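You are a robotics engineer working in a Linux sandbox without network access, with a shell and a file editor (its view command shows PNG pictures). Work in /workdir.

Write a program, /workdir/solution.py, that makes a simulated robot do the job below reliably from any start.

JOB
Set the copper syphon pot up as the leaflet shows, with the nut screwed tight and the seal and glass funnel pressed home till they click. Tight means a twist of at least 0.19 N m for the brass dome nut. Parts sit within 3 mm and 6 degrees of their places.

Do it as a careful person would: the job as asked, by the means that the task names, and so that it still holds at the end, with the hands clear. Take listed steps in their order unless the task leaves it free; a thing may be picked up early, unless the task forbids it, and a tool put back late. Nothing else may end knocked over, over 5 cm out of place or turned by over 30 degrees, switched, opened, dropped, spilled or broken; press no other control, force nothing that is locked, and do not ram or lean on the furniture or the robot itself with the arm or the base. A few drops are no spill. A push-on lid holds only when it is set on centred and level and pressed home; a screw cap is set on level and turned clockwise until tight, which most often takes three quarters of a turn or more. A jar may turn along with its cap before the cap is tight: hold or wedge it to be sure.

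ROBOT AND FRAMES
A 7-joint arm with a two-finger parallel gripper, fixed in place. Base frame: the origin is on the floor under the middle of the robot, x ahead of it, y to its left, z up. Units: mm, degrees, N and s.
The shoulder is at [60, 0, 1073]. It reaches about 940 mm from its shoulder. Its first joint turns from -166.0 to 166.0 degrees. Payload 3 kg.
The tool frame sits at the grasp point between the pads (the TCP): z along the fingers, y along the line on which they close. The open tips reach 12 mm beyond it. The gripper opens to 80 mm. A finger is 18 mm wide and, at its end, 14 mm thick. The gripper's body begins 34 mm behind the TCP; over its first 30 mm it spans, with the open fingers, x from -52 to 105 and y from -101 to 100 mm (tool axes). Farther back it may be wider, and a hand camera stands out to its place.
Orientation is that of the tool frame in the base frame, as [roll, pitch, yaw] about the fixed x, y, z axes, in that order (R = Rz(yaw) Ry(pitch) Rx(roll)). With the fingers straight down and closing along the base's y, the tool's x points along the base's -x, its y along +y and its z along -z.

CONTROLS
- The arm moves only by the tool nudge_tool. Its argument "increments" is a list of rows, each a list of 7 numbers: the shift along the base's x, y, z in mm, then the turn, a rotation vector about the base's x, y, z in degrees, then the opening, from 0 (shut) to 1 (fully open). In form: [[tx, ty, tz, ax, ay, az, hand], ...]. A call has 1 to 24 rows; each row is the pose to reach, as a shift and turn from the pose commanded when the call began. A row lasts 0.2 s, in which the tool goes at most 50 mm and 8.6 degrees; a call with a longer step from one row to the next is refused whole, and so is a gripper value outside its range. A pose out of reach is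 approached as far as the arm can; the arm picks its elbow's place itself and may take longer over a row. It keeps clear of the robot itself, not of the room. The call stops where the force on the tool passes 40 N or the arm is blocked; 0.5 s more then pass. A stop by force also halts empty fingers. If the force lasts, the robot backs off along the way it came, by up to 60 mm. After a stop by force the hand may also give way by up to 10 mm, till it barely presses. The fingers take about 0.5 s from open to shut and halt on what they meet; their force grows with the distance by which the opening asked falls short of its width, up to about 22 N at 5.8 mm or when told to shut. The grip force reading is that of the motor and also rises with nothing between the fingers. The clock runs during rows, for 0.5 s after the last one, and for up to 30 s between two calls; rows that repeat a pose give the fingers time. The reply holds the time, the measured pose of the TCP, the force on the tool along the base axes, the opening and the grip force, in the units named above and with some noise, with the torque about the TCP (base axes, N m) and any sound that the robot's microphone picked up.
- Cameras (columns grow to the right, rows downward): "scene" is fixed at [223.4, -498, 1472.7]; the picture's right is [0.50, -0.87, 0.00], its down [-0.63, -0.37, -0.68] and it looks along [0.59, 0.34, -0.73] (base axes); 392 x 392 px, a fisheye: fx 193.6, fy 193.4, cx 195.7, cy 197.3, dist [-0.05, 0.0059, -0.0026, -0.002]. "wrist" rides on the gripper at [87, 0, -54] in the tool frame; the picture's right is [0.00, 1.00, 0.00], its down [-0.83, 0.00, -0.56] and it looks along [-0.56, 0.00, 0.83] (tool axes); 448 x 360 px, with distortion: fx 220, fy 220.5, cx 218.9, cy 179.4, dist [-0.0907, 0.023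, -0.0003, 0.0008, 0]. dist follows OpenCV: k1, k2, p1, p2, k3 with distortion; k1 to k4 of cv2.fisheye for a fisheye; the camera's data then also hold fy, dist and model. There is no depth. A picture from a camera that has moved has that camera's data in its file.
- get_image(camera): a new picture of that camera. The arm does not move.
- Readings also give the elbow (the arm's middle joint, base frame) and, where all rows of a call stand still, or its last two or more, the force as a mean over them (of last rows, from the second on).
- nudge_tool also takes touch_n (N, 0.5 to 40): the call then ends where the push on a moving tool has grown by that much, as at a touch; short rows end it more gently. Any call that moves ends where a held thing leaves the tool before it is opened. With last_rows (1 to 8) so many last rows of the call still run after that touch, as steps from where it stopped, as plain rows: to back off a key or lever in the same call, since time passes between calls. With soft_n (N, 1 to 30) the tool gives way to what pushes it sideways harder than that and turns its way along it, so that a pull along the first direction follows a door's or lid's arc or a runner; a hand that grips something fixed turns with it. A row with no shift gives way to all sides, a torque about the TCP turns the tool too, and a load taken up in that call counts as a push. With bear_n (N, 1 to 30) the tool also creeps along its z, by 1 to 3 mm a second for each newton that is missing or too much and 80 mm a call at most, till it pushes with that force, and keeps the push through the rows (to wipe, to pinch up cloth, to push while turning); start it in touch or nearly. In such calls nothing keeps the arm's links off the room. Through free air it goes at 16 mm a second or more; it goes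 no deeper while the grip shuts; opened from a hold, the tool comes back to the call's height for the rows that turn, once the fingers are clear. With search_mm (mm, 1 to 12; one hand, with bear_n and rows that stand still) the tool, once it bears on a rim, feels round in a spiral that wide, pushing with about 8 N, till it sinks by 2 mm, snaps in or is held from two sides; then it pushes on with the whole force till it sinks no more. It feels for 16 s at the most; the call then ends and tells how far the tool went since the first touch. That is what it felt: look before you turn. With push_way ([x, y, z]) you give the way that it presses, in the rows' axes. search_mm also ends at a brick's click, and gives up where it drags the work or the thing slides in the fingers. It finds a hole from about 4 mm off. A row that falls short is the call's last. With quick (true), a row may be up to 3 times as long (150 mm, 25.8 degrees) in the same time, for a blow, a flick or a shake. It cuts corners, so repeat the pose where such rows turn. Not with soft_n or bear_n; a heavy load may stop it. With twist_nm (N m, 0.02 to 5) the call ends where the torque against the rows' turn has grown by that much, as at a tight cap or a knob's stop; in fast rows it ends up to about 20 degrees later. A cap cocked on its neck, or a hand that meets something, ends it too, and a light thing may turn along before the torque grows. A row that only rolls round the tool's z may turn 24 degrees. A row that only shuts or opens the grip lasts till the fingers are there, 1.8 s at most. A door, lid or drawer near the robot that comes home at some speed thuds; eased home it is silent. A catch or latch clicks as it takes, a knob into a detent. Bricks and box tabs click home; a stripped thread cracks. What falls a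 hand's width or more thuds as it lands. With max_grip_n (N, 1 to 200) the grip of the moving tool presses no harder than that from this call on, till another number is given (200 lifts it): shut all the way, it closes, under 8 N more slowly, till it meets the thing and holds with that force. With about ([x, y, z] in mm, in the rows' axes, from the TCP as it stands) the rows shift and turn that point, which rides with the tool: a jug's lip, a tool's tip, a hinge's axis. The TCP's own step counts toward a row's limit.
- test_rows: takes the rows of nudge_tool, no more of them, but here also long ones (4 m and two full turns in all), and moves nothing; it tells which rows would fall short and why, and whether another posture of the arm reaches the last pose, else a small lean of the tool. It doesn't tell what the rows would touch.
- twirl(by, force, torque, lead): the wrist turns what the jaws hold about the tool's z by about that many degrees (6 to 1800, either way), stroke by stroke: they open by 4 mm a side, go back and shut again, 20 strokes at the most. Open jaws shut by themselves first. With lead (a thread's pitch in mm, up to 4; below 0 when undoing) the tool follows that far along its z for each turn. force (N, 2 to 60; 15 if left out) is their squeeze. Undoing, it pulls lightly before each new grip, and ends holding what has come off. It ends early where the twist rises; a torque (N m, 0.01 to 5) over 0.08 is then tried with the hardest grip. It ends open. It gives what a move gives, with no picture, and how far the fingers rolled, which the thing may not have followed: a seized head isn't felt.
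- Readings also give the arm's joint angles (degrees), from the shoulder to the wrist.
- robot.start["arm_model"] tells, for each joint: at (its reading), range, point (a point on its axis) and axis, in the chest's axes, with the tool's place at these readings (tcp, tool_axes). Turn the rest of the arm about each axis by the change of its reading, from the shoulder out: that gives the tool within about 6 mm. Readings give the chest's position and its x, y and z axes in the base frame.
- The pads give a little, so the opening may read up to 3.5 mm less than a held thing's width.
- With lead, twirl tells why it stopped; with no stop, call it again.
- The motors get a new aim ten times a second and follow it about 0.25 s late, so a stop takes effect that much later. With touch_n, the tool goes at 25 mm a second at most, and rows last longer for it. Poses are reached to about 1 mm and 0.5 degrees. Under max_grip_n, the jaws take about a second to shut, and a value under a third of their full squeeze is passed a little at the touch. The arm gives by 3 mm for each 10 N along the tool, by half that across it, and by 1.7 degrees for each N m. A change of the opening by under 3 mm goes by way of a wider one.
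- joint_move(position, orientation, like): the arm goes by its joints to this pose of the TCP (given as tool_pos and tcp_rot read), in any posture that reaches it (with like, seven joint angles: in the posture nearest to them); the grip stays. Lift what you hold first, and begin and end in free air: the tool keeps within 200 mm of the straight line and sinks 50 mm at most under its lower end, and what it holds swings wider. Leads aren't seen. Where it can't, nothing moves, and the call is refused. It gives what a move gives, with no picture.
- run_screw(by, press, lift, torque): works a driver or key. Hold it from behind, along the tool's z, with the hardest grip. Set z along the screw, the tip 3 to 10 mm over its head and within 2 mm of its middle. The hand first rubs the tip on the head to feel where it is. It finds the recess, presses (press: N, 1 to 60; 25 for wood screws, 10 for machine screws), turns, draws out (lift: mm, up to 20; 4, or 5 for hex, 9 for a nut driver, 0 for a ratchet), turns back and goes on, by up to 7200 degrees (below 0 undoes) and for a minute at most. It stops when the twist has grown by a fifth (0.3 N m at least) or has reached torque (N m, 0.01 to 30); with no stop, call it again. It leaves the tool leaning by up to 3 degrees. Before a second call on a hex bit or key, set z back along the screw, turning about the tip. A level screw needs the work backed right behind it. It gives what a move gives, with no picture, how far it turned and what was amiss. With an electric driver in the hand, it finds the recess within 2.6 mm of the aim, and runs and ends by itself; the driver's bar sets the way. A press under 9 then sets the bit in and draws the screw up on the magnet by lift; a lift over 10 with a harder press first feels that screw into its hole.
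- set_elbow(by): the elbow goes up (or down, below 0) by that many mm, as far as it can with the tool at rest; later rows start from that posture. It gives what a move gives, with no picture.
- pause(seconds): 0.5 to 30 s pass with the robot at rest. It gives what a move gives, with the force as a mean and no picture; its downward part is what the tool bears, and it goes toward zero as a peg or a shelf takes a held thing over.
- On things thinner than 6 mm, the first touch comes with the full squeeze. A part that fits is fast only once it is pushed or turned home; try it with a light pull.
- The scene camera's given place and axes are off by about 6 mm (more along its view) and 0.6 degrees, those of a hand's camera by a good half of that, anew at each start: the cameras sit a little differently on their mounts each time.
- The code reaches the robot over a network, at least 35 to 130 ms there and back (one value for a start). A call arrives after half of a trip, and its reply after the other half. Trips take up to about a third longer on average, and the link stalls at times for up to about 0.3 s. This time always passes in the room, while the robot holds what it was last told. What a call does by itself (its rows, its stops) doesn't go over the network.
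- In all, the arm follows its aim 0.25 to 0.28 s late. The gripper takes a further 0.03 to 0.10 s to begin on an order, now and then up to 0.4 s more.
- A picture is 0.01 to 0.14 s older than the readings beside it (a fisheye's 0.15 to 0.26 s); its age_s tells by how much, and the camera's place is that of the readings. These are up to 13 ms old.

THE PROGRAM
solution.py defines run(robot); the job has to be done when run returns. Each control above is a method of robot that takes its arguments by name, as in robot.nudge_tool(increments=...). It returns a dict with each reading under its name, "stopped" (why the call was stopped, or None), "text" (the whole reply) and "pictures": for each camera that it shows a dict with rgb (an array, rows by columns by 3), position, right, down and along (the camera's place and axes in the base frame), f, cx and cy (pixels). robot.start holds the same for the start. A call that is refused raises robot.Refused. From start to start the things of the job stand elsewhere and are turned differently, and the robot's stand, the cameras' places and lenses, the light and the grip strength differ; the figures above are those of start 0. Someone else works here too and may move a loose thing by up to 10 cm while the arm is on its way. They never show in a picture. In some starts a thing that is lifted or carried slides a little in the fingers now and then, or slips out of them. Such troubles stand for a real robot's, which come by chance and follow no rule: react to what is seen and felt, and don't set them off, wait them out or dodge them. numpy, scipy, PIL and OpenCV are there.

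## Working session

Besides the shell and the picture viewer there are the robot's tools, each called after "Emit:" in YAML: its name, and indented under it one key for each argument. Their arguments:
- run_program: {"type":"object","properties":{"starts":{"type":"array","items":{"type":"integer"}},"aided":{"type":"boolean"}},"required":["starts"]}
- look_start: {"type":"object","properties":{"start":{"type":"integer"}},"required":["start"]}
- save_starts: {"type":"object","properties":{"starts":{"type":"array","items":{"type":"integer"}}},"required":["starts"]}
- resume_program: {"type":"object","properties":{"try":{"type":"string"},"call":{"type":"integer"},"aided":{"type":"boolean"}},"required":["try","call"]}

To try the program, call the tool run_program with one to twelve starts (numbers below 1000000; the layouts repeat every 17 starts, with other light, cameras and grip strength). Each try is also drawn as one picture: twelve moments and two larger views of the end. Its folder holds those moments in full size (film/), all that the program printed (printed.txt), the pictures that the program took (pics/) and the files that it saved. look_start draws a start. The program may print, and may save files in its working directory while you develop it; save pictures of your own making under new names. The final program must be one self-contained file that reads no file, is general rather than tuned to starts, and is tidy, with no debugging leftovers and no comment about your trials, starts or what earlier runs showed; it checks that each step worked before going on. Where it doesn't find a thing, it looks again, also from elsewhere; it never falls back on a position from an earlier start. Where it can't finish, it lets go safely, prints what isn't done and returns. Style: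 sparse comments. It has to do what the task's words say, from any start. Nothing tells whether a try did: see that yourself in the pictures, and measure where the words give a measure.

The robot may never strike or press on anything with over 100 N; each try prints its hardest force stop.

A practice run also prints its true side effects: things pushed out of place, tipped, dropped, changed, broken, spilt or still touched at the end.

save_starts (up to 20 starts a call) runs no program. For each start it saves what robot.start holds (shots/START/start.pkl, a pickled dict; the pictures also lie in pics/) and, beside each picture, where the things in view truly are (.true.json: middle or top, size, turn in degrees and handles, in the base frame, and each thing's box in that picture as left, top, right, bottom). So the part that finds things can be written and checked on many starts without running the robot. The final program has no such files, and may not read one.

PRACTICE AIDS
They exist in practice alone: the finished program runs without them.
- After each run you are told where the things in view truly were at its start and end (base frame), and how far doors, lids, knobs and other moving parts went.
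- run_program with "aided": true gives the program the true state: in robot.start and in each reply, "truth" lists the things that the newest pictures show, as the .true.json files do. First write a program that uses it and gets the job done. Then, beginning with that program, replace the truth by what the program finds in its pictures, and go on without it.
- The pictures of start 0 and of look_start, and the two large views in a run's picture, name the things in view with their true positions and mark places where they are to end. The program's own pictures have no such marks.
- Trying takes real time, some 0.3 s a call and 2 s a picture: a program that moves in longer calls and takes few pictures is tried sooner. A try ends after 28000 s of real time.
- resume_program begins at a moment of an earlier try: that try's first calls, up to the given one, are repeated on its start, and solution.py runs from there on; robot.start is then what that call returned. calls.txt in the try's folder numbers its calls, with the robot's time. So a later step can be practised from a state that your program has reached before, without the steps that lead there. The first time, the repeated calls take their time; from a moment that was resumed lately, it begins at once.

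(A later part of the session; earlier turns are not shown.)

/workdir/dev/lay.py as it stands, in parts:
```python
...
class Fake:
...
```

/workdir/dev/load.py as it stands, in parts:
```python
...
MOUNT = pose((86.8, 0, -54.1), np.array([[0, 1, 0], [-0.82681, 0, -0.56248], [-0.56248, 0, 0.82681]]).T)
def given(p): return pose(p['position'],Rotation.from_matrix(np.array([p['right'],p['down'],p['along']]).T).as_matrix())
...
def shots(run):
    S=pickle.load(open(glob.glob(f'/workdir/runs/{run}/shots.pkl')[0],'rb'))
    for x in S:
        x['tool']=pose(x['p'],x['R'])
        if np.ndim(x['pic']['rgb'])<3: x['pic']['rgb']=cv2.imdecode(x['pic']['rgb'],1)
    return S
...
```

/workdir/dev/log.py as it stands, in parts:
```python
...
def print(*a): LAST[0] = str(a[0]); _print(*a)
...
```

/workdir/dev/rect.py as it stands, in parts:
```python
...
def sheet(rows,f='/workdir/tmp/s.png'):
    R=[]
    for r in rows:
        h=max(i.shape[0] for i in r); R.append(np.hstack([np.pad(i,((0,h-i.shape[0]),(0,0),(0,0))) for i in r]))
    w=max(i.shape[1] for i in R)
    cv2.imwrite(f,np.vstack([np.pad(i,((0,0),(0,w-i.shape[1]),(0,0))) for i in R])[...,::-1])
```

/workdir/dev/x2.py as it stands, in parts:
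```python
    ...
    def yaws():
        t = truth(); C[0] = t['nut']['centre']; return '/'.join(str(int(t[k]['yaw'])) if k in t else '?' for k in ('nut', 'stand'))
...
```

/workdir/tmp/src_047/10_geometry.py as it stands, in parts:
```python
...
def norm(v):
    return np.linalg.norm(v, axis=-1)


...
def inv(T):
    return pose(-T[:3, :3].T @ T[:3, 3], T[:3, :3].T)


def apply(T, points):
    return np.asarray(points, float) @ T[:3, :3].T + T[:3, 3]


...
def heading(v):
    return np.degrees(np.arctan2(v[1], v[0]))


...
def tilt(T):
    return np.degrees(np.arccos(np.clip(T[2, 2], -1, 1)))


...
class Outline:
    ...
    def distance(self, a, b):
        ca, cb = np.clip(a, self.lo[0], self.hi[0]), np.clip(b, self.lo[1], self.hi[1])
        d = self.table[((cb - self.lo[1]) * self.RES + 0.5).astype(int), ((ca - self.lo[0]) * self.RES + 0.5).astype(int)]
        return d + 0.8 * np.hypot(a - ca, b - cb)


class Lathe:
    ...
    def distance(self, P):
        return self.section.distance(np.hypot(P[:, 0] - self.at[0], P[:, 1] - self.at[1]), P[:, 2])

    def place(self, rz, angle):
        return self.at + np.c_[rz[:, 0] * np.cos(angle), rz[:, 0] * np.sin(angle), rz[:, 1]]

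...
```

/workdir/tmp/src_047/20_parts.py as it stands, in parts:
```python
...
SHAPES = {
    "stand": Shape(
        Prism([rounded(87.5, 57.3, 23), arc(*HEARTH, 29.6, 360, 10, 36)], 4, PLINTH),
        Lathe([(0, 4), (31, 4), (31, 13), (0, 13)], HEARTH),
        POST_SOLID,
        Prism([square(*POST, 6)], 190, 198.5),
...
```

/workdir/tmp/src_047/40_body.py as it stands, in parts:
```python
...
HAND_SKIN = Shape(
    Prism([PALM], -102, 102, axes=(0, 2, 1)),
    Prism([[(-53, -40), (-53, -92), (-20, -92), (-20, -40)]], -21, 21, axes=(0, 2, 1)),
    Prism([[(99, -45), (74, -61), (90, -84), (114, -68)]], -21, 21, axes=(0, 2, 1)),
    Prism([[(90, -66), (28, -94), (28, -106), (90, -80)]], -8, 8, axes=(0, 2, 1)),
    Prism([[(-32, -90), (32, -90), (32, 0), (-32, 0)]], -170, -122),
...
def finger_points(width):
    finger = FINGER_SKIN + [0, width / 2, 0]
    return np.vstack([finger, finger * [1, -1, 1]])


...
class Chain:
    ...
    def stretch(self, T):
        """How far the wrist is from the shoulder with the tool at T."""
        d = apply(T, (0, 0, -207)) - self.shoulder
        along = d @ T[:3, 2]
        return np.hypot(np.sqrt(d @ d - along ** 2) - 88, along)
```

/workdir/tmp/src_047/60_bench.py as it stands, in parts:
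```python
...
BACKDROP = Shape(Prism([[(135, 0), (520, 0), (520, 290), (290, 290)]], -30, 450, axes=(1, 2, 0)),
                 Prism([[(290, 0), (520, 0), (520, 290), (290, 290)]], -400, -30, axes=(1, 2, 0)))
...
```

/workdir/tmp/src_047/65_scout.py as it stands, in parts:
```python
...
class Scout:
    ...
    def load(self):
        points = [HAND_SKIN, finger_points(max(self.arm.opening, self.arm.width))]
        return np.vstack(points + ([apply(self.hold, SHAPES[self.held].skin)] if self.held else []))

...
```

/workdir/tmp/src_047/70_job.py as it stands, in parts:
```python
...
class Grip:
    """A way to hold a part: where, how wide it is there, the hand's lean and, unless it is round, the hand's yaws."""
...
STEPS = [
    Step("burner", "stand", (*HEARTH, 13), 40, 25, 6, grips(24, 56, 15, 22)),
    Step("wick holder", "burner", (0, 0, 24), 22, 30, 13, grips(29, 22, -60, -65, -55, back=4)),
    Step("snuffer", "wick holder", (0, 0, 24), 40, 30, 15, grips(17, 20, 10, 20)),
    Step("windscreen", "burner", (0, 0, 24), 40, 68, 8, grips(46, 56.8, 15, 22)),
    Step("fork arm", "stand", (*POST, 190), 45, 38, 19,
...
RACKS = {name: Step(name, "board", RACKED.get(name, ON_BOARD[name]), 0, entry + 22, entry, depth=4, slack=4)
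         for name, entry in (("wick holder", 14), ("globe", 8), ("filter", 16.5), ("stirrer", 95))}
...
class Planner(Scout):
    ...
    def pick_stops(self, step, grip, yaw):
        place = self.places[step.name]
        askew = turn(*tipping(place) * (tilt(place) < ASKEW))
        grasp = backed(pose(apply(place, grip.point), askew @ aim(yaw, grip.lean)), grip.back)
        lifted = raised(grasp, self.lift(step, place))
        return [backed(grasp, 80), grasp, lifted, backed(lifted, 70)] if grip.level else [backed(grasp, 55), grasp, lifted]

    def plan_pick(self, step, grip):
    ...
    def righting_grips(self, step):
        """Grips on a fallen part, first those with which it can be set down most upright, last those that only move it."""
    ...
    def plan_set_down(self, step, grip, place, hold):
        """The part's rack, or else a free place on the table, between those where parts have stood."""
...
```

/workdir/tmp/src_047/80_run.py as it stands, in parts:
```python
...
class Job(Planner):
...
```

```bash
cd /workdir; for s in 121 123 124; do echo ==== $s; cat runs/047_start$s/printed.txt; grep -E "##|picked|judge" runs/047_start$s/log.txt | grep -v "stand" | cut -c1-230 | tail -42; done
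```

```text
==== 121
## burner ok [547.0, 479.0, 782.0] tilt 0 yaw 151.0
wick holder: dropped
## wick holder ok [548.0, 478.0, 806.0] tilt 0 yaw 10.0
## fork arm ok [524.0, 502.0, 936.0] tilt 16 yaw -45.0
## nut ok [495.0, 534.0, 960.0] tilt 0 yaw -96.0
## globe ok [546.0, 477.0, 905.0] tilt 0 yaw -73.0
## seal ok [546.0, 477.0, 960.0] tilt 0 yaw 22.0
## funnel ok [546.0, 477.0, 977.0] tilt 0 yaw -49.0
filter: dropped
filter: there is no room to take hold
filter: there is no room to take hold
filter: there is no room to take hold
filter: there is no room to take hold
filter: there is no room to take hold
## filter FAILED [483.0, 581.0, 764.0] tilt 99 yaw -67.0
stirrer: dropped
stirrer: dropped
stirrer: the robot refused a move: it found no way there; nothing moved
stirrer: the stand is not where it was
stirrer: the stand is not where it was
stirrer: the stand is not where it was
## stirrer FAILED [364.0, 753.0, 960.0] tilt 0 yaw 132.0
[38] picked 54.90 lean 22 back 0.00 at 24.00 yaws None yaw -31.40 q 0.43
[74] picked 20.40 lean -60 back 4 at 29.00 yaws None yaw 237.21 q 0.80
[75] ## drop wick holder [327.5, 638.5, 837.4]
[101] judge wick holder 0 0.59 t0 h0 [0,0,0]; 0.54 t0 h33 [0,0,0]; 0.53 t0 h-100 [0,0,0]; 0.38 t14 h94 [0,-1,2]; 0.28 t117 h-80 [2,-4,-7]
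[101] ## found wick holder err [-0.0, 0.2, 0.2] tilt 0.0/0 [328.0, 639.0, 769.0] tilt 0 yaw -28.0 h 0.00
[116] picked 20.70 lean -55 back 4 at 29.00 yaws None yaw 205.07 q 0.79
[147] picked 67.30 lean 0 back 0.00 at 12.80 yaws (90, -90) yaw 55.80 q 0.64
[174] picked 24.60 lean 0 back 0.00 at 15.00 yaws None yaw 47.70 q 0.64
[237] picked 55.30 lean 15 back 0.00 at 113.00 yaws None yaw 84.87 q 0.56
[271] picked 39.80 lean 0 back 0.00 at 24.70 yaws None yaw -32.20 q 0.57
[303] picked 71.50 lean 22 back 0.00 at 200.00 yaws None yaw 62.23 q 0.37
[331] picked 12.90 lean 12 back 0.00 at 96.50 yaws None yaw 66.42 q 0.63
[332] ## drop filter [421.9, 551.6, 1013.8]
[356] judge filter 99 0.49 t99 h27 [0,0,0]; 0.47 t100 h26 [-1,0,1]; 0.46 t100 h26 [-1,0,1]; 0.46 t100 h26 [-1,0,1]; 0.46 t100 h26 [-1,0,1]
[356] ## found filter err [0.5, -0.5, -0.1] tilt 99.0/99 [483.0, 581.0, 764.0] tilt 99 yaw -67.0 h 26.83
[379] judge filter 99 0.51 t99 h27 [1,0,0]; 0.49 t100 h26 [-1,0,1]; 0.49 t100 h26 [-1,0,1]; 0.49 t100 h26 [-1,0,1]; 0.49 t100 h26 [-1,0,1]
[379] ## found filter err [0.7, -0.1, -0.1] tilt 99.0/99 [483.0, 581.0, 764.0] tilt 99 yaw -67.0 h 26.80
[402] judge filter 99 0.46 t100 h26 [-1,0,2]; 0.46 t100 h26 [-1,0,2]; 0.46 t100 h26 [-1,0,2]; 0.46 t100 h26 [-1,0,2]; 0.44 t99 h27 [1,0,0]
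[402] ## found filter err [-1.3, -0.0, 1.8] tilt 99.8/99 [483.0, 581.0, 764.0] tilt 99 yaw -67.0 h 26.26
[425] judge filter 99 0.47 t99 h27 [1,0,0]; 0.46 t100 h26 [-1,0,1]; 0.46 t100 h26 [-1,0,2]; 0.46 t100 h26 [-1,0,2]; 0.43 t100 h26 [-1,0,2]
[425] ## found filter err [0.6, -0.2, -0.1] tilt 99.0/99 [483.0, 581.0, 764.0] tilt 99 yaw -67.0 h 26.85
[447] judge filter 99 0.48 t99 h27 [1,0,0]; 0.47 t100 h26 [-1,0,2]; 0.47 t100 h26 [-1,0,2]; 0.47 t100 h26 [-1,0,2]; 0.47 t100 h26 [-1,0,1]
[447] ## found filter err [0.8, -0.2, -0.1] tilt 99.0/99 [483.0, 581.0, 764.0] tilt 99 yaw -67.0 h 26.96
[447] ## FAILED filter
[469] picked 3.60 lean 50 back 8 at 120.00 yaws (0, 180) yaw -2.23 q 0.00
[470] ## drop stirrer [375.7, 649.7, 891.2]
[491] judge stirrer 90 0.60 t91 h165 [-1,0,0]; 0.60 t91 h165 [-1,0,0]; 0.59 t88 h165 [-1,0,2]; 0.52 t88 h-15 [52,-15,2]; 0.44 t90 h-15 [52,-14,0]
[495] judge stirrer 90 0.66 t88 h165 [-1,0,2]; 0.65 t88 h165 [-2,0,2]; 0.63 t91 h165 [-1,0,0]; 0.63 t91 h165 [0,0,0]; 0.63 t91 h165 [0,0,0]
[495] ## found stirrer err [-0.6, 0.0, 2.1] tilt 88.0/90 yaw -105.4/75.0 [300.0, 670.0, 755.0] tilt 90 yaw 75.0 h 164.61
[511] picked 20.80 lean -46 back 10 at 116.00 yaws (0,) yaw 164.36 q 0.68
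[534] ## found stirrer err [-0.2, -1.2, 1.0] tilt 0.0/1 yaw 133.1/-51.0 [364.0, 753.0, 844.0] tilt 1 yaw -51.0 h 0.00
[552] picked 3.80 lean 50 back 8 at 120.00 yaws (0, 180) yaw 132.78 q 0.32
[553] ## drop stirrer [286.3, 556.5, 998.6]
[574] judge stirrer 90 0.58 t90 h-41 [0,-1,0]; 0.58 t90 h-41 [0,-1,0]; 0.58 t90 h-41 [0,-1,0]; 0.58 t90 h-41 [0,-1,0]; 0.58 t90 h-41 [0,-1,0]
[574] ## found stirrer err [0.3, -0.6, 0.1] tilt 89.8/90 yaw 48.8/49.0 [330.0, 490.0, 755.0] tilt 90 yaw 49.0 h -41.22
[585] picked 20.80 lean -6 back 10 at 112.00 yaws (0,) yaw -41.00 q 0.64
[617] judge stirrer 90 0.58 t90 h-41 [0,-1,0]; 0.58 t90 h-41 [0,-1,0]; 0.58 t90 h-41 [0,-1,0]; 0.58 t90 h-41 [0,-1,0]; 0.56 t88 h-41 [0,-1,2]
[617] ## found stirrer err [0.4, -1.0, -0.2] tilt 90.3/90 yaw 48.6/49.0 [331.0, 491.0, 755.0] tilt 90 yaw 49.0 h -41.44
[632] picked 20.70 lean -6 back 10 at 112.00 yaws (0,) yaw -41.63 q 0.65
[681] ## FAILED stirrer
==== 123
## burner ok [547.0, 481.0, 782.0] tilt 0 yaw 139.0
wick holder: dropped
## wick holder ok [547.0, 481.0, 806.0] tilt 0 yaw -11.0
## fork arm ok [524.0, 504.0, 936.0] tilt 16 yaw -45.0
## nut ok [494.0, 535.0, 960.0] tilt 0 yaw -62.0
## globe ok [546.0, 479.0, 905.0] tilt 0 yaw -95.0
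## seal ok [546.0, 480.0, 960.0] tilt 0 yaw -58.0
## funnel ok [546.0, 480.0, 977.0] tilt 0 yaw -35.0
filter: dropped
filter: there is no room to take hold
filter: there is no room to take hold
filter: there is no room to take hold
filter: there is no room to take hold
filter: there is no room to take hold
## filter FAILED [332.0, 763.0, 784.0] tilt 100 yaw 19.0
stirrer: dropped
stirrer: there is no room to take hold
stirrer: there is no room to take hold
stirrer: there is no room to take hold
stirrer: there is no room to take hold
stirrer: there is no room to take hold
## stirrer FAILED [477.0, 638.0, 759.0] tilt 87 yaw 176.0
[38] picked 55.20 lean 15 back 0.00 at 24.00 yaws None yaw -37.33 q 0.44
[70] picked 20.70 lean -60 back 4 at 29.00 yaws None yaw 253.20 q 0.67
[71] ## drop wick holder [366.4, 608.0, 827.2]
[97] judge wick holder 0 0.64 t0 h0 [0,0,0]; 0.57 t0 h-145 [0,0,0]; 0.56 t0 h-6 [0,-1,0]; 0.27 t36 h-132 [2,2,1]; 0.23 t46 h-136 [3,3,0]
[97] ## found wick holder err [-0.3, -0.5, 0.2] tilt 0.0/0 [367.0, 609.0, 769.0] tilt 0 yaw -14.0 h 0.00
[114] picked 20.70 lean -55 back 4 at 29.00 yaws None yaw 231.69 q 0.70
[151] picked 67.40 lean 0 back 0.00 at 12.80 yaws (90, -90) yaw 41.10 q 0.56
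[172] picked 25.00 lean 0 back 0.00 at 15.00 yaws None yaw 39.60 q 0.64
[232] picked 54.10 lean 15 back 0.00 at 113.00 yaws None yaw 119.40 q 0.44
[267] judge seal 0 0.74 t0 h0 [0,0,0]; 0.67 t0 h10 [0,0,0]; 0.66 t0 h8 [0,0,0]; 0.25 t71 h-101 [1,5,8]; 0.25 t58 h-146 [3,3,7]
[267] ## found seal err [0.0, -0.4, 0.0] tilt 0.0/0 [605.0, 358.0, 760.0] tilt 0 yaw -34.0 h 0.00
[281] picked 39.90 lean 0 back 0.00 at 24.70 yaws None yaw 69.10 q 0.60
[310] picked 70.90 lean 22 back 0.00 at 200.00 yaws None yaw 60.44 q 0.39
[342] picked 13.00 lean 12 back 0.00 at 96.50 yaws None yaw 64.06 q 0.70
[343] ## drop filter [348.9, 692.7, 845.6]
[364] judge filter 100 0.47 t99 h102 [-1,-1,0]; 0.44 t100 h102 [-1,-1,0]; 0.44 t100 h102 [0,-1,0]; 0.44 t100 h102 [-1,-1,0]; 0.44 t100 h102 [-1,-1,0]
[364] ## found filter err [-0.5, -0.5, -0.1] tilt 99.0/100 [332.0, 763.0, 784.0] tilt 100 yaw 19.0 h 101.66
[383] judge filter 100 0.47 t99 h102 [0,0,0]; 0.45 t100 h102 [0,-1,1]; 0.45 t100 h102 [0,-1,0]; 0.45 t100 h102 [0,-1,1]; 0.45 t100 h102 [0,-1,1]
[383] ## found filter err [-0.4, -0.1, -0.1] tilt 99.0/100 [332.0, 763.0, 784.0] tilt 100 yaw 19.0 h 101.63
[402] judge filter 100 0.45 t99 h102 [-1,-1,0]; 0.44 t100 h102 [-1,-1,0]; 0.44 t100 h102 [-1,-1,0]; 0.44 t100 h102 [-1,-1,0]; 0.44 t100 h102 [-1,-1,0]
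[402] ## found filter err [-0.8, -0.5, -0.1] tilt 99.0/100 [332.0, 763.0, 784.0] tilt 100 yaw 19.0 h 101.70
[421] judge filter 100 0.47 t99 h102 [0,-1,0]; 0.45 t100 h102 [0,-1,0]; 0.45 t100 h102 [0,-1,0]; 0.45 t100 h102 [0,-1,0]; 0.45 t100 h102 [0,-1,0]
[421] ## found filter err [-0.5, -0.6, -0.1] tilt 99.0/100 [332.0, 763.0, 784.0] tilt 100 yaw 19.0 h 101.61
[440] judge filter 100 0.47 t99 h102 [-1,0,0]; 0.45 t100 h102 [-1,-1,0]; 0.45 t100 h102 [-1,-1,0]; 0.45 t100 h102 [-1,-1,0]; 0.45 t100 h102 [-1,-1,0]
[440] ## found filter err [-0.7, -0.5, -0.1] tilt 99.0/100 [332.0, 763.0, 784.0] tilt 100 yaw 19.0 h 101.71
[440] ## FAILED filter
[457] picked 3.90 lean 50 back 8 at 120.00 yaws (0, 180) yaw 5.15 q 0.00
[458] ## drop stirrer [390.1, 629.6, 1168.0]
[480] judge stirrer 87 0.64 t87 h-4 [0,0,1]; 0.64 t87 h-4 [0,1,1]; 0.64 t87 h-4 [0,1,1]; 0.63 t88 h-4 [0,0,1]; 0.47 t87 h-6 [-4,0,1]
[480] ## found stirrer err [-0.0, 0.5, 0.9] tilt 87.0/87 yaw 21.6/176.0 [477.0, 638.0, 759.0] tilt 87 yaw 176.0 h -3.77
[500] judge stirrer 87 0.65 t88 h-4 [0,0,1]; 0.65 t87 h-4 [0,0,0]; 0.65 t87 h-4 [0,0,0]; 0.64 t87 h-4 [0,0,0]; 0.42 t85 h178 [0,0,1]
[500] ## found stirrer err [0.3, 0.3, 0.8] tilt 88.0/87 yaw -3.7/176.0 [477.0, 638.0, 759.0] tilt 87 yaw 176.0 h -3.75
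[520] judge stirrer 87 0.67 t88 h-4 [0,0,1]; 0.66 t87 h-4 [0,0,0]; 0.66 t87 h-4 [0,0,0]; 0.66 t87 h-4 [0,0,0]; 0.66 t87 h-4 [0,0,0]
[520] ## found stirrer err [0.2, 0.1, 0.8] tilt 88.0/87 yaw -3.8/176.0 [477.0, 638.0, 759.0] tilt 87 yaw 176.0 h -3.75
[540] judge stirrer 87 0.65 t87 h-4 [0,0,0]; 0.65 t87 h-4 [0,0,0]; 0.65 t87 h-4 [0,0,0]; 0.65 t87 h-4 [0,0,0]; 0.65 t88 h-4 [1,0,1]
[540] ## found stirrer err [0.4, 0.4, 0.2] tilt 87.0/87 yaw 18.8/176.0 [477.0, 638.0, 759.0] tilt 87 yaw 176.0 h -3.77
[560] judge stirrer 87 0.67 t88 h-4 [0,0,1]; 0.67 t87 h-4 [0,0,1]; 0.67 t87 h-4 [0,0,1]; 0.66 t87 h-4 [0,0,1]; 0.66 t87 h-4 [0,0,1]
[560] ## found stirrer err [0.4, 0.4, 0.8] tilt 88.0/87 yaw -3.8/176.0 [477.0, 638.0, 759.0] tilt 87 yaw 176.0 h -3.76
[560] ## FAILED stirrer
==== 124
## burner ok [547.0, 481.0, 782.0] tilt 0 yaw 141.0
wick holder: dropped
wick holder: there is no room to take hold
wick holder: there is no room to take hold
wick holder: there is no room to take hold
wick holder: there is no room to take hold
wick holder: there is no room to take hold
## wick holder FAILED [297.0, 655.0, 762.0] tilt 74 yaw 117.0
## fork arm ok [524.0, 504.0, 936.0] tilt 16 yaw -45.0
## nut ok [495.0, 536.0, 960.0] tilt 0 yaw -12.0
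## globe ok [548.0, 482.0, 905.0] tilt 0 yaw -69.0
## seal ok [548.0, 481.0, 960.0] tilt 0 yaw -37.0
## funnel ok [549.0, 481.0, 977.0] tilt 0 yaw -45.0
filter: dropped
filter: there is no room to take hold
filter: there is no room to take hold
filter: there is no room to take hold
filter: there is no room to take hold
filter: there is no room to take hold
## filter FAILED [398.0, 736.0, 784.0] tilt 99 yaw -80.0
stirrer: dropped
stirrer: it slipped out of the fingers
stirrer: there is no room to take hold
stirrer: it is not found
stirrer: it is not found
stirrer: it is not found
## stirrer FAILED [388.0, 798.0, 775.0] tilt 90 yaw 14.0
[33] picked 55.10 lean 15 back 0.00 at 24.00 yaws None yaw -31.00 q 0.50
[64] picked 20.50 lean -60 back 4 at 29.00 yaws None yaw 234.49 q 0.75
[65] ## drop wick holder [337.9, 662.5, 837.4]
[88] judge wick holder 74 0.51 t72 h164 [0,0,0]; 0.50 t75 h163 [0,0,0]; 0.50 t75 h163 [0,0,0]; 0.50 t75 h163 [0,0,0]; 0.50 t75 h163 [0,0,0]
[88] ## found wick holder err [-0.0, 0.1, -0.1] tilt 72.0/74 [297.0, 655.0, 762.0] tilt 74 yaw 117.0 h 163.65
[108] judge wick holder 74 0.52 t72 h164 [0,0,0]; 0.50 t74 h163 [0,0,0]; 0.50 t74 h163 [0,0,0]; 0.50 t75 h163 [0,0,0]; 0.50 t75 h163 [0,0,0]
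[108] ## found wick holder err [-0.1, 0.1, -0.1] tilt 72.0/74 [297.0, 655.0, 762.0] tilt 74 yaw 117.0 h 163.65
[128] judge wick holder 74 0.50 t75 h163 [0,0,1]; 0.50 t75 h163 [0,0,1]; 0.49 t75 h163 [0,0,1]; 0.49 t75 h163 [0,0,1]; 0.49 t72 h164 [0,0,0]
[128] ## found wick holder err [0.4, -0.0, 0.6] tilt 74.9/74 [297.0, 655.0, 762.0] tilt 74 yaw 117.0 h 162.92
[148] judge wick holder 74 0.50 t72 h163 [0,0,0]; 0.50 t74 h163 [0,0,1]; 0.50 t74 h163 [0,0,1]; 0.49 t75 h162 [0,0,1]; 0.49 t75 h162 [0,0,1]
[148] ## found wick holder err [0.0, 0.1, -0.1] tilt 72.0/74 [297.0, 655.0, 762.0] tilt 74 yaw 117.0 h 163.20
[168] judge wick holder 74 0.52 t72 h163 [0,0,0]; 0.51 t75 h163 [0,0,1]; 0.51 t75 h163 [0,0,1]; 0.51 t74 h163 [0,0,1]; 0.51 t74 h163 [0,0,1]
[168] ## found wick holder err [-0.0, 0.1, -0.1] tilt 72.0/74 [297.0, 655.0, 762.0] tilt 74 yaw 117.0 h 163.37
[168] ## FAILED wick holder
[184] picked 17.80 lean 0 back 0.00 at 12.80 yaws (0, 180) yaw 112.90 q 0.54
[213] picked 24.80 lean 0 back 0.00 at 15.00 yaws None yaw 45.90 q 0.38
[274] picked 55.50 lean 15 back 0.00 at 113.00 yaws None yaw 91.20 q 0.58
[300] picked 40.50 lean 0 back 0.00 at 24.70 yaws None yaw 13.90 q 0.64
[326] picked 71.80 lean 22 back 0.00 at 200.00 yaws None yaw 68.26 q 0.35
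[356] picked 13.00 lean 12 back 0.00 at 96.50 yaws None yaw 66.00 q 0.69
[357] ## drop filter [329.6, 712.5, 840.2]
[378] judge filter 99 0.56 t99 h17 [-1,0,0]; 0.54 t99 h18 [0,0,1]; 0.53 t99 h18 [0,0,1]; 0.53 t99 h18 [0,0,1]; 0.33 t86 h8 [4,-4,7]
[378] ## found filter err [-0.5, 0.3, -0.1] tilt 99.0/99 [398.0, 736.0, 784.0] tilt 99 yaw -80.0 h 17.21
[397] judge filter 99 0.60 t99 h17 [0,0,0]; 0.55 t99 h18 [0,0,1]; 0.55 t99 h18 [0,0,1]; 0.54 t99 h18 [0,0,1]; 0.42 t96 h15 [1,-2,3]
[397] ## found filter err [-0.5, 0.3, -0.1] tilt 99.0/99 [398.0, 736.0, 784.0] tilt 99 yaw -80.0 h 17.35
[416] judge filter 99 0.58 t99 h17 [0,0,0]; 0.54 t99 h18 [0,0,1]; 0.54 t99 h18 [0,0,1]; 0.45 t97 h16 [1,-1,2]; 0.36 t105 h21 [2,-2,4]
[416] ## found filter err [-0.5, 0.3, -0.1] tilt 99.0/99 [398.0, 736.0, 784.0] tilt 99 yaw -80.0 h 17.24
[435] judge filter 99 0.55 t99 h17 [-1,0,0]; 0.53 t99 h18 [0,0,1]; 0.53 t99 h18 [-1,0,1]; 0.53 t99 h18 [0,0,1]; 0.53 t99 h18 [0,0,1]
[435] ## found filter err [-0.7, 0.3, -0.1] tilt 99.0/99 [398.0, 736.0, 784.0] tilt 99 yaw -80.0 h 17.30
[454] judge filter 99 0.56 t99 h17 [-1,0,0]; 0.55 t99 h18 [0,0,1]; 0.55 t99 h18 [0,0,1]; 0.55 t99 h18 [0,0,1]; 0.55 t99 h18 [0,0,1]
[454] ## found filter err [-0.6, 0.4, -0.1] tilt 99.0/99 [398.0, 736.0, 784.0] tilt 99 yaw -80.0 h 17.38
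[454] ## FAILED filter
[471] picked 4.10 lean 50 back 8 at 120.00 yaws (0, 180) yaw 7.37 q 0.85
[472] ## drop stirrer [389.0, 684.9, 1046.7]
[493] judge stirrer 90 0.55 t90 h-143 [-1,0,0]; 0.55 t90 h-143 [-1,0,0]; 0.55 t90 h-143 [-1,0,0]; 0.55 t90 h-143 [-1,0,0]; 0.55 t90 h-143 [-1,0,0]
[493] ## found stirrer err [-1.0, 0.0, -0.1] tilt 89.6/90 yaw -53.4/126.0 [290.0, 608.0, 755.0] tilt 90 yaw 126.0 h -143.48
[506] picked 21.10 lean -6 back 10 at 112.00 yaws (0,) yaw 216.70 q 0.61
[538] judge stirrer 90 0.42 t88 h104 [3,7,-15]; 0.40 t90 h105 [-8,-8,0]; 0.38 t85 h112 [0,16,-16]; 0.38 t90 h106 [1,7,-15]; 0.36 t96 h104 [0,7,-11]
[541] judge stirrer 90 0.49 t88 h-77 [0,14,-18]; 0.48 t92 h-74 [0,13,-16]; 0.48 t91 h-74 [-1,13,-15]; 0.42 t81 h-77 [-1,8,0]; 0.42 t88 h103 [2,7,-15]
[541] ## found stirrer err [-0.5, 13.8, -17.9] tilt 88.0/90 yaw 13.1/14.0 [388.0, 798.0, 775.0] tilt 90 yaw 14.0 h -76.92
[559] ## FAILED stirrer
```

```bash
cd /workdir; cat > dev/t_right.py <<'EOF'
exec(open('/workdir/dev/lay.py').read())
def fallen(run):
    """(shot, name) just after each distinct fallen find"""
    S=shots(run); out=[]; seen=[]
    for i,x in enumerate(S):
        for n in RACKS:
            T=x['places'].get(n); t=x['truth'].get(n)
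            if T is not None and t and tilt(T)>25 and norm(apply(T,SHAPES[n].middle)-t['centre'])<2.5 and abs(tilt(T)-t['tilt'])<3 and not any(m==n and norm(c-np.array(t['centre']))<8 for m,c in seen):
                if i+1<len(S) and n in S[i+1]['places'] and np.allclose(S[i+1]['places'][n],T) and x['tool'][2,3]>1000:
                    seen.append((n,np.array(t['centre']))); out.append((i,n))
    return out
if __name__=='__main__':
    cases=[]
    for s in range(120,128):
        for i,n in fallen(f'047_start{s}'):
            x=shots(f'047_start{s}')[i]; cases.append((s,n,x['places'])); print(s,i,n,apply(x['places'][n],SHAPES[n].middle).round(),round(tilt(x['places'][n])),round(heading(x['places'][n][:3,2])))
    pickle.dump(cases,open('/workdir/tmp/cases.pkl','wb'))
EOF
python3 dev/t_right.py
cat > /tmp/a.py <<'EOF'
exec(open('/workdir/dev/lay.py').read())
for s,n,P in pickle.load(open('/workdir/tmp/cases.pkl','rb')):
    j=Job(Fake(s%17)); j.places.update(P); step=next(x for x in STEPS if x.name==n); place=P[n]
    t=time.time(); G=j.righting_grips(step); print('==',s,n,apply(place,SHAPES[n].middle).round(),round(tilt(place)),round(heading(place[:3,2])),len(G),'grips',f'{time.time()-t:.1f}s')
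    out=[]
    for g in G:
        m,st=j.plan_pick(step,g); m2=j.plan_set_down(step,g,place,inv(st[1])@place)[0] if st else None
        out.append(f"s{g.yaws[0]} l{g.lean} h{g.point[2]:.0f} b{g.back} t{tilt(inv(j.pick_stops(step,g,heading(place[:3,2])+g.yaws[0])[1])@place):.0f}: {m:.0f}/{m2 if m2 is None else round(m2)}")
    print('  ','; '.join(out), f'{time.time()-t:.1f}s')
EOF
timeout 560 python3 /tmp/a.py
```

```text
121 58 filter [483. 581. 764.] 99 27
121 107 stirrer [331. 489. 755.] 90 -41
123 61 filter [331. 762. 784.] 99 102
123 93 stirrer [477. 638. 760.] 87 -4
124 19 wick holder [297. 655. 762.] 72 164
124 77 filter [397. 736. 784.] 99 17
126 48 globe [473. 721. 802.] 117 70
127 49 globe [639. 621. 787.] 99 64
== 121 filter [483. 581. 764.] 99 27 0 grips 1.4s
    1.4s
== 121 stirrer [331. 489. 755.] 90 -41 20 grips 2.2s
   s0 l-6 h112 b10 t96: 16/13; s180 l6 h112 b10 t96: 16/18; s0 l-2 h112 b8 t92: 16/7; s180 l2 h112 b8 t92: 16/18; s0 l2 h112 b8 t88: 16/1; s180 l-2 h112 b8 t88: 16/18; s0 l-10 h112 b10 t100: 16/18; s180 l10 h112 b10 t100: 16/18; s0 l-14 h110 b10 t104: 16/18; s180 l14 h110 b10 t104: 16/18; s0 l-18 h110 b10 t108: 16/18; s180 l18 h110 b10 t108: 16/18; s0 l6 h116 b8 t84: 16/0; s180 l-6 h116 b8 t84: 16/18; s0 l10 h116 b10 t80: 16/-99; s180 l-10 h116 b10 t80: 16/18; s0 l14 h118 b10 t76: 15/-99; s180 l-14 h118 b10 t76: 16/18; s0 l18 h120 b10 t72: 15/-99; s180 l-18 h120 b10 t72: 16/-99 7.4s
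== 123 filter [331. 762. 784.] 99 102 30 grips 2.3s
   s0 l-50 h83 b8 t131: -99/None; s0 l-54 h85 b8 t135: -99/None; s0 l-46 h85 b8 t127: -99/None; s0 l-42 h85 b8 t123: -99/None; s0 l-38 h85 b8 t119: -99/None; s180 l38 h85 b8 t119: -99/None; s0 l-34 h85 b6 t115: -99/None; s180 l34 h85 b6 t115: -99/None; s0 l-30 h85 b6 t111: -99/None; s180 l30 h85 b6 t111: -99/None; s0 l-26 h85 b6 t107: -99/None; s180 l26 h85 b6 t107: -99/None; s0 l-22 h85 b6 t103: -99/None; s180 l22 h85 b6 t103: -99/None; s0 l-18 h85 b6 t99: -99/None; s180 l18 h85 b6 t99: -99/None; s0 l-14 h85 b6 t95: -99/None; s180 l14 h85 b6 t95: -99/None; s0 l-10 h85 b6 t91: -99/None; s180 l10 h85 b6 t91: -99/None; s0 l-6 h85 b6 t87: -99/None; s180 l6 h85 b6 t87: -99/None; s0 l-2 h85 b6 t83: -99/None; s180 l2 h85 b6 t83: -99/None; s0 l2 h85 b6 t79: -99/None; s180 l-2 h85 b6 t79: -99/None; s0 l6 h85 b6 t75: -99/None; s180 l-6 h85 b6 t75: -99/None; s0 l10 h91 b8 t71: -99/None; s180 l-10 h91 b8 t71: -99/None 2.3s
== 123 stirrer [477. 638. 760.] 87 -4 8 grips 4.0s
   s0 l-30 h126 b6 t123: -99/None; s0 l-26 h126 b6 t119: -99/None; s0 l-22 h126 b6 t115: -99/None; s0 l-18 h126 b6 t111: -99/None; s0 l-14 h126 b4 t107: -99/None; s0 l-10 h126 b2 t103: -99/None; s0 l-34 h124 b10 t127: -99/None; s0 l-6 h130 b2 t99: -99/None 4.0s
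== 124 wick holder [297. 655. 762.] 72 164 0 grips 0.6s
    0.6s
== 124 filter [397. 736. 784.] 99 17 0 grips 1.5s
    1.5s
== 126 globe [473. 721. 802.] 117 70 7 grips 2.3s
   s0 l-22 h104 b0 t85: -99/None; s0 l-18 h104 b0 t81: -99/None; s0 l-14 h104 b0 t77: -99/None; s0 l-10 h104 b2 t73: -99/None; s0 l-26 h98 b0 t89: -99/None; s180 l26 h98 b4 t89: -99/None; s180 l22 h98 b8 t85: -99/None 2.3s
== 127 globe [639. 621. 787.] 99 64 0 grips 1.0s
    1.0s
```

```bash
cd /workdir; cat > /tmp/a.py <<'EOF'
exec(open('/workdir/dev/lay.py').read())
ims=[]
for s,i,n in [(121,58,'filter'),(123,61,'filter'),(123,93,'stirrer'),(124,19,'wick holder'),(124,77,'filter'),(126,48,'globe'),(127,49,'globe')]:
    S=shots(f'047_start{s}')
    for k in (i+2,):
        x=S[k]; im=np.ascontiguousarray(x['pic']['rgb'][::-1,::-1]); cv2.putText(im,f'{s} {n} {k}',(3,14),0,.5,(255,255,0),1); ims.append(im)
sheet(ims,4)
for s,n,P in pickle.load(open('/workdir/tmp/cases.pkl','rb')):
    j=Job(Fake(s%17)); j.places.update(P); step=next(x for x in STEPS if x.name==n); place=P[n]
    print('==',s,n, 'waist at',apply(place,(0,0,np.mean(SHAPES[n].waist))).round())
    for side in (0,180):
      out=[]
      for lean in (-50,-30,-10,10,30,50):
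        g=Grip((0,0,np.mean(SHAPES[n].waist)),{'filter':13.4,'stirrer':22,'wick holder':22,'globe':56}[n],lean,7,(side,)); st=j.pick_stops(step,g,heading(place[:3,2])+side)
        T=st[1]; H=apply(T,HAND_SKIN); F=apply(T,finger_points(g.wide))
        w=lambda Q:min([(SHAPES[m].distance(apply(inv(p),Q)).min(),m) for m,p in P.items() if m!=n]+[(Q[:,2].min()-750,'table'),(BACKDROP.distance(apply(inv(P['stand']),Q)).min(),'back')])
        out.append(f"l{lean} str{max(j.arm.chain.stretch(T) for T in st):.0f} H{w(H)[0]:.0f}{w(H)[1][:4]} F{w(F)[0]:.0f}{w(F)[1][:4]}")
      print('  ',side,'; '.join(out))
EOF
timeout 560 python3 /tmp/a.py
```

```text
== 121 filter waist at [518. 598. 758.]
   0 l-50 str886 H-22back F-6stan; l-30 str800 H13boar F-7stan; l-10 str710 H-6glob F-6stan; l10 str644 H-20glob F-7stan; l30 str603 H-15glob F-7stan; l50 str587 H-35tabl F-7stan
   180 l-50 str587 H-11stan F-7stan; l-30 str603 H-15glob F-7stan; l-10 str644 H-20glob F-7stan; l10 str710 H-6glob F-6stan; l30 str800 H1back F-7stan; l50 str886 H-35tabl F-6stan
== 121 stirrer waist at [369. 456. 755.]
   0 l-50 str495 H-5tabl F-5tabl; l-30 str477 H13stan F-4tabl; l-10 str472 H24stan F-1tabl; l10 str480 H31stan F-1tabl; l30 str501 H1tabl F-4tabl; l50 str542 H-37tabl F-5tabl
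   180 l-50 str542 H-5tabl F-5tabl; l-30 str501 H19tabl F-4tabl; l-10 str480 H31stan F-1tabl; l10 str472 H24stan F-1tabl; l30 str477 H1tabl F-4tabl; l50 str495 H-37tabl F-5tabl
== 123 filter waist at [324. 801. 778.]
   0 l-50 str967 H17tabl F1boar; l-30 str884 H17boar F2boar; l-10 str797 H17boar F3boar; l10 str731 H-0boar F1boar; l30 str688 H-3boar F-1boar; l50 str667 H-15tabl F-1boar
   180 l-50 str667 H-3boar F-1boar; l-30 str688 H-3boar F-1boar; l-10 str731 H-0boar F1boar; l10 str797 H20boar F3boar; l30 str884 H23tabl F2boar; l50 str967 H-15tabl F1boar
== 123 stirrer waist at [527. 635. 762.]
   0 l-50 str847 H-35back F-3boar; l-30 str786 H15glob F-6boar; l-10 str728 H0stan F-6boar; l10 str690 H-12stan F-5boar; l30 str665 H-12stan F-6boar; l50 str656 H-30tabl F-8boar
   180 l-50 str656 H-9stan F-8boar; l-30 str665 H-12stan F-6boar; l-10 str690 H-12stan F-5boar; l10 str728 H-8back F-6boar; l30 str786 H-24back F-6boar; l50 str847 H-36back F-3boar
== 124 wick holder waist at [297. 655. 762.]
   0 l-50 str640 H1filt F-2fork; l-30 str622 H-3filt F-2fork; l-10 str616 H2filt F-3fork; l10 str620 H0funn F-3fork; l30 str635 H3funn F-3fork; l50 str664 H-31tabl F-3fork
   180 l-50 str664 H-9glob F-3fork; l-30 str635 H3funn F-3fork; l-10 str620 H0funn F-3fork; l10 str616 H2filt F-3fork; l30 str622 H-3filt F-2fork; l50 str640 H-31tabl F-2fork
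== 124 filter waist at [435. 748. 778.]
   0 l-50 str924 H-3boar F-4stir; l-30 str854 H0stir F-4stir; l-10 str782 H-3stir F-4stir; l10 str730 H-2boar F-4stir; l30 str696 H-3stir F-4stir; l50 str678 H-15tabl F-4stir
   180 l-50 str678 H-3boar F-4stir; l-30 str696 H-3stir F-4stir; l-10 str730 H-2boar F-4stir; l10 str782 H-3stir F-4stir; l30 str854 H-3stir F-4stir; l50 str924 H-15tabl F-4stir
== 126 globe waist at [488. 763. 778.]
   0 l-50 str1023 H-52back F18boar; l-30 str931 H-15back F15boar; l-10 str834 H4funn F14boar; l10 str758 H-1stir F14boar; l30 str709 H-2stir F6stir; l50 str692 H-14tabl F3stir
   180 l-50 str692 H-2stir F3stir; l-30 str709 H-2stir F6stir; l-10 str758 H-1stir F14boar; l10 str834 H4funn F14boar; l30 str931 H-9back F15boar; l50 str1023 H-50back F18boar
== 127 globe waist at [660. 666. 779.]
   0 l-50 str1039 H-88back F-45back; l-30 str950 H-77back F-49back; l-10 str855 H-79back F-53back; l10 str780 H-72back F-53back; l30 str733 H-59back F-52back; l50 str713 H-48back F-50back
   180 l-50 str713 H-48back F-50back; l-30 str733 H-59back F-52back; l-10 str780 H-72back F-53back; l10 str855 H-78back F-53back; l30 str950 H-78back F-49back; l50 str1039 H-89back F-45back
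```

View /workdir/tmp/s.png

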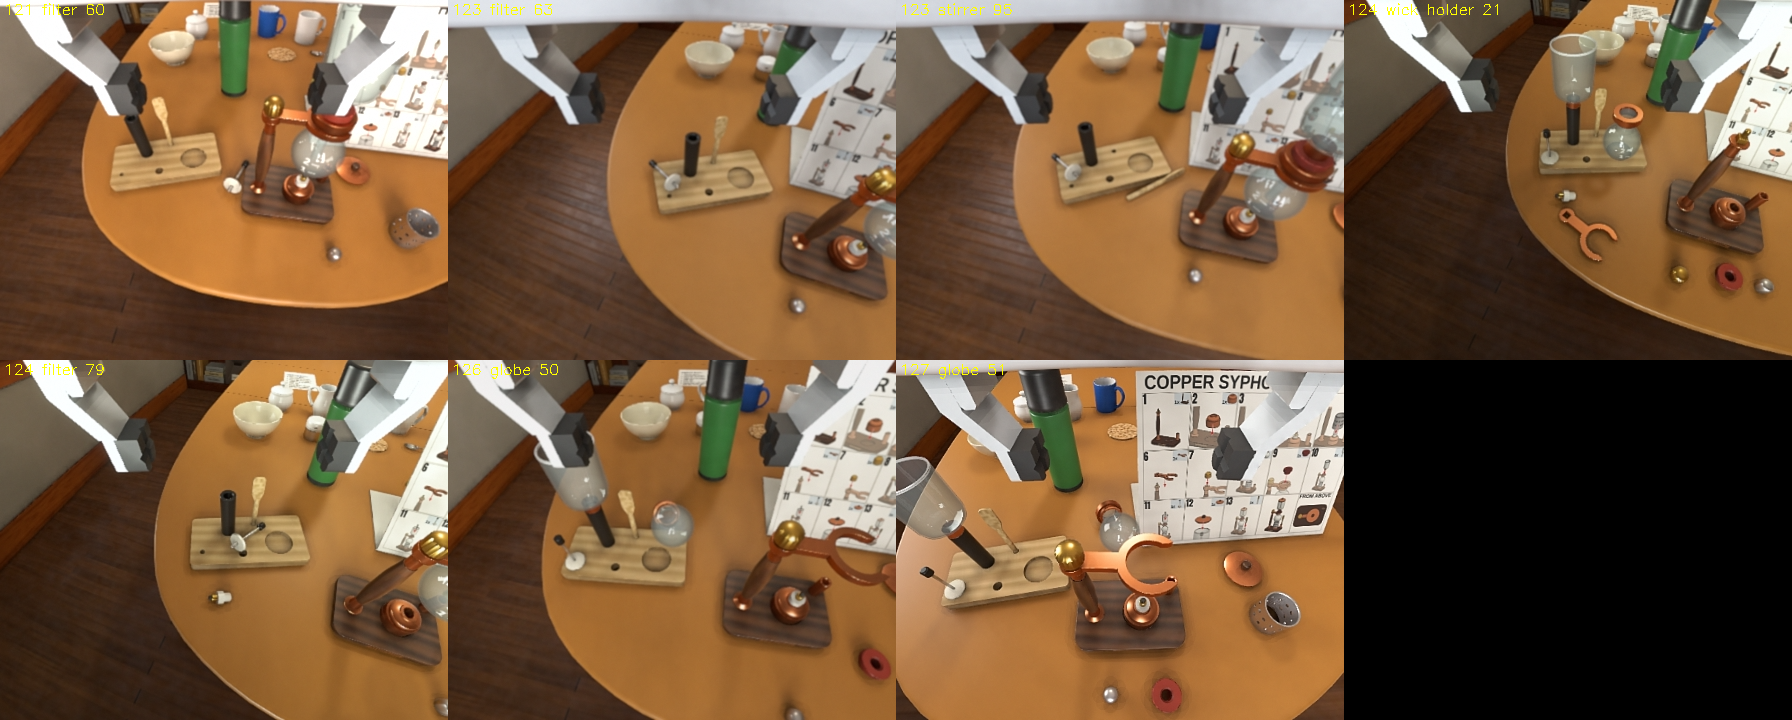

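```bash
cd /workdir; grep -n get_image runs/048_start1012/calls.txt | awk '{print NR": "$1}' | sed -n 28,52p | tr '\n' ' '; ls runs/048_start1012/pics | head -5; cat > /tmp/a.py <<'EOF'
exec(open('/workdir/dev/lay.py').read())
F=sorted(glob.glob('/workdir/runs/048_start1012/pics/*wrist.png')); ims=[]
for f in F[33:53]:
    im=cv2.imread(f)[::-1,::-1,::-1]; im=cv2.resize(np.ascontiguousarray(im[20:200,140:320]),None,fx=2,fy=2,interpolation=cv2.INTER_CUBIC); p=json.load(open(f[:-3]+'json')); T=given(p)@inv(MOUNT)
    cv2.putText(im,f[-14:-10]+str(T[:3,3].round(1)),(3,354),0,.5,(255,255,0),1); ims.append(im)
sheet(ims,5)
EOF
python3 /tmp/a.py
```

```text
28: 161:161 29: 168:168 30: 171:171 31: 182:182 32: 186:186 33: 191:191 34: 198:198 35: 201:201 36: 204:204 37: 211:211 38: 218:218 39: 221:221 40: 224:224 41: 231:231 42: 247:247 43: 250:250 44: 253:253 45: 256:256 46: 263:263 47: 266:266 48: 269:269 49: 278:278 50: 282:282 51: 306:306 52: 312:312 000_scene.json
000_scene.png
000_wrist.json
000_wrist.png
004_wrist.json
```

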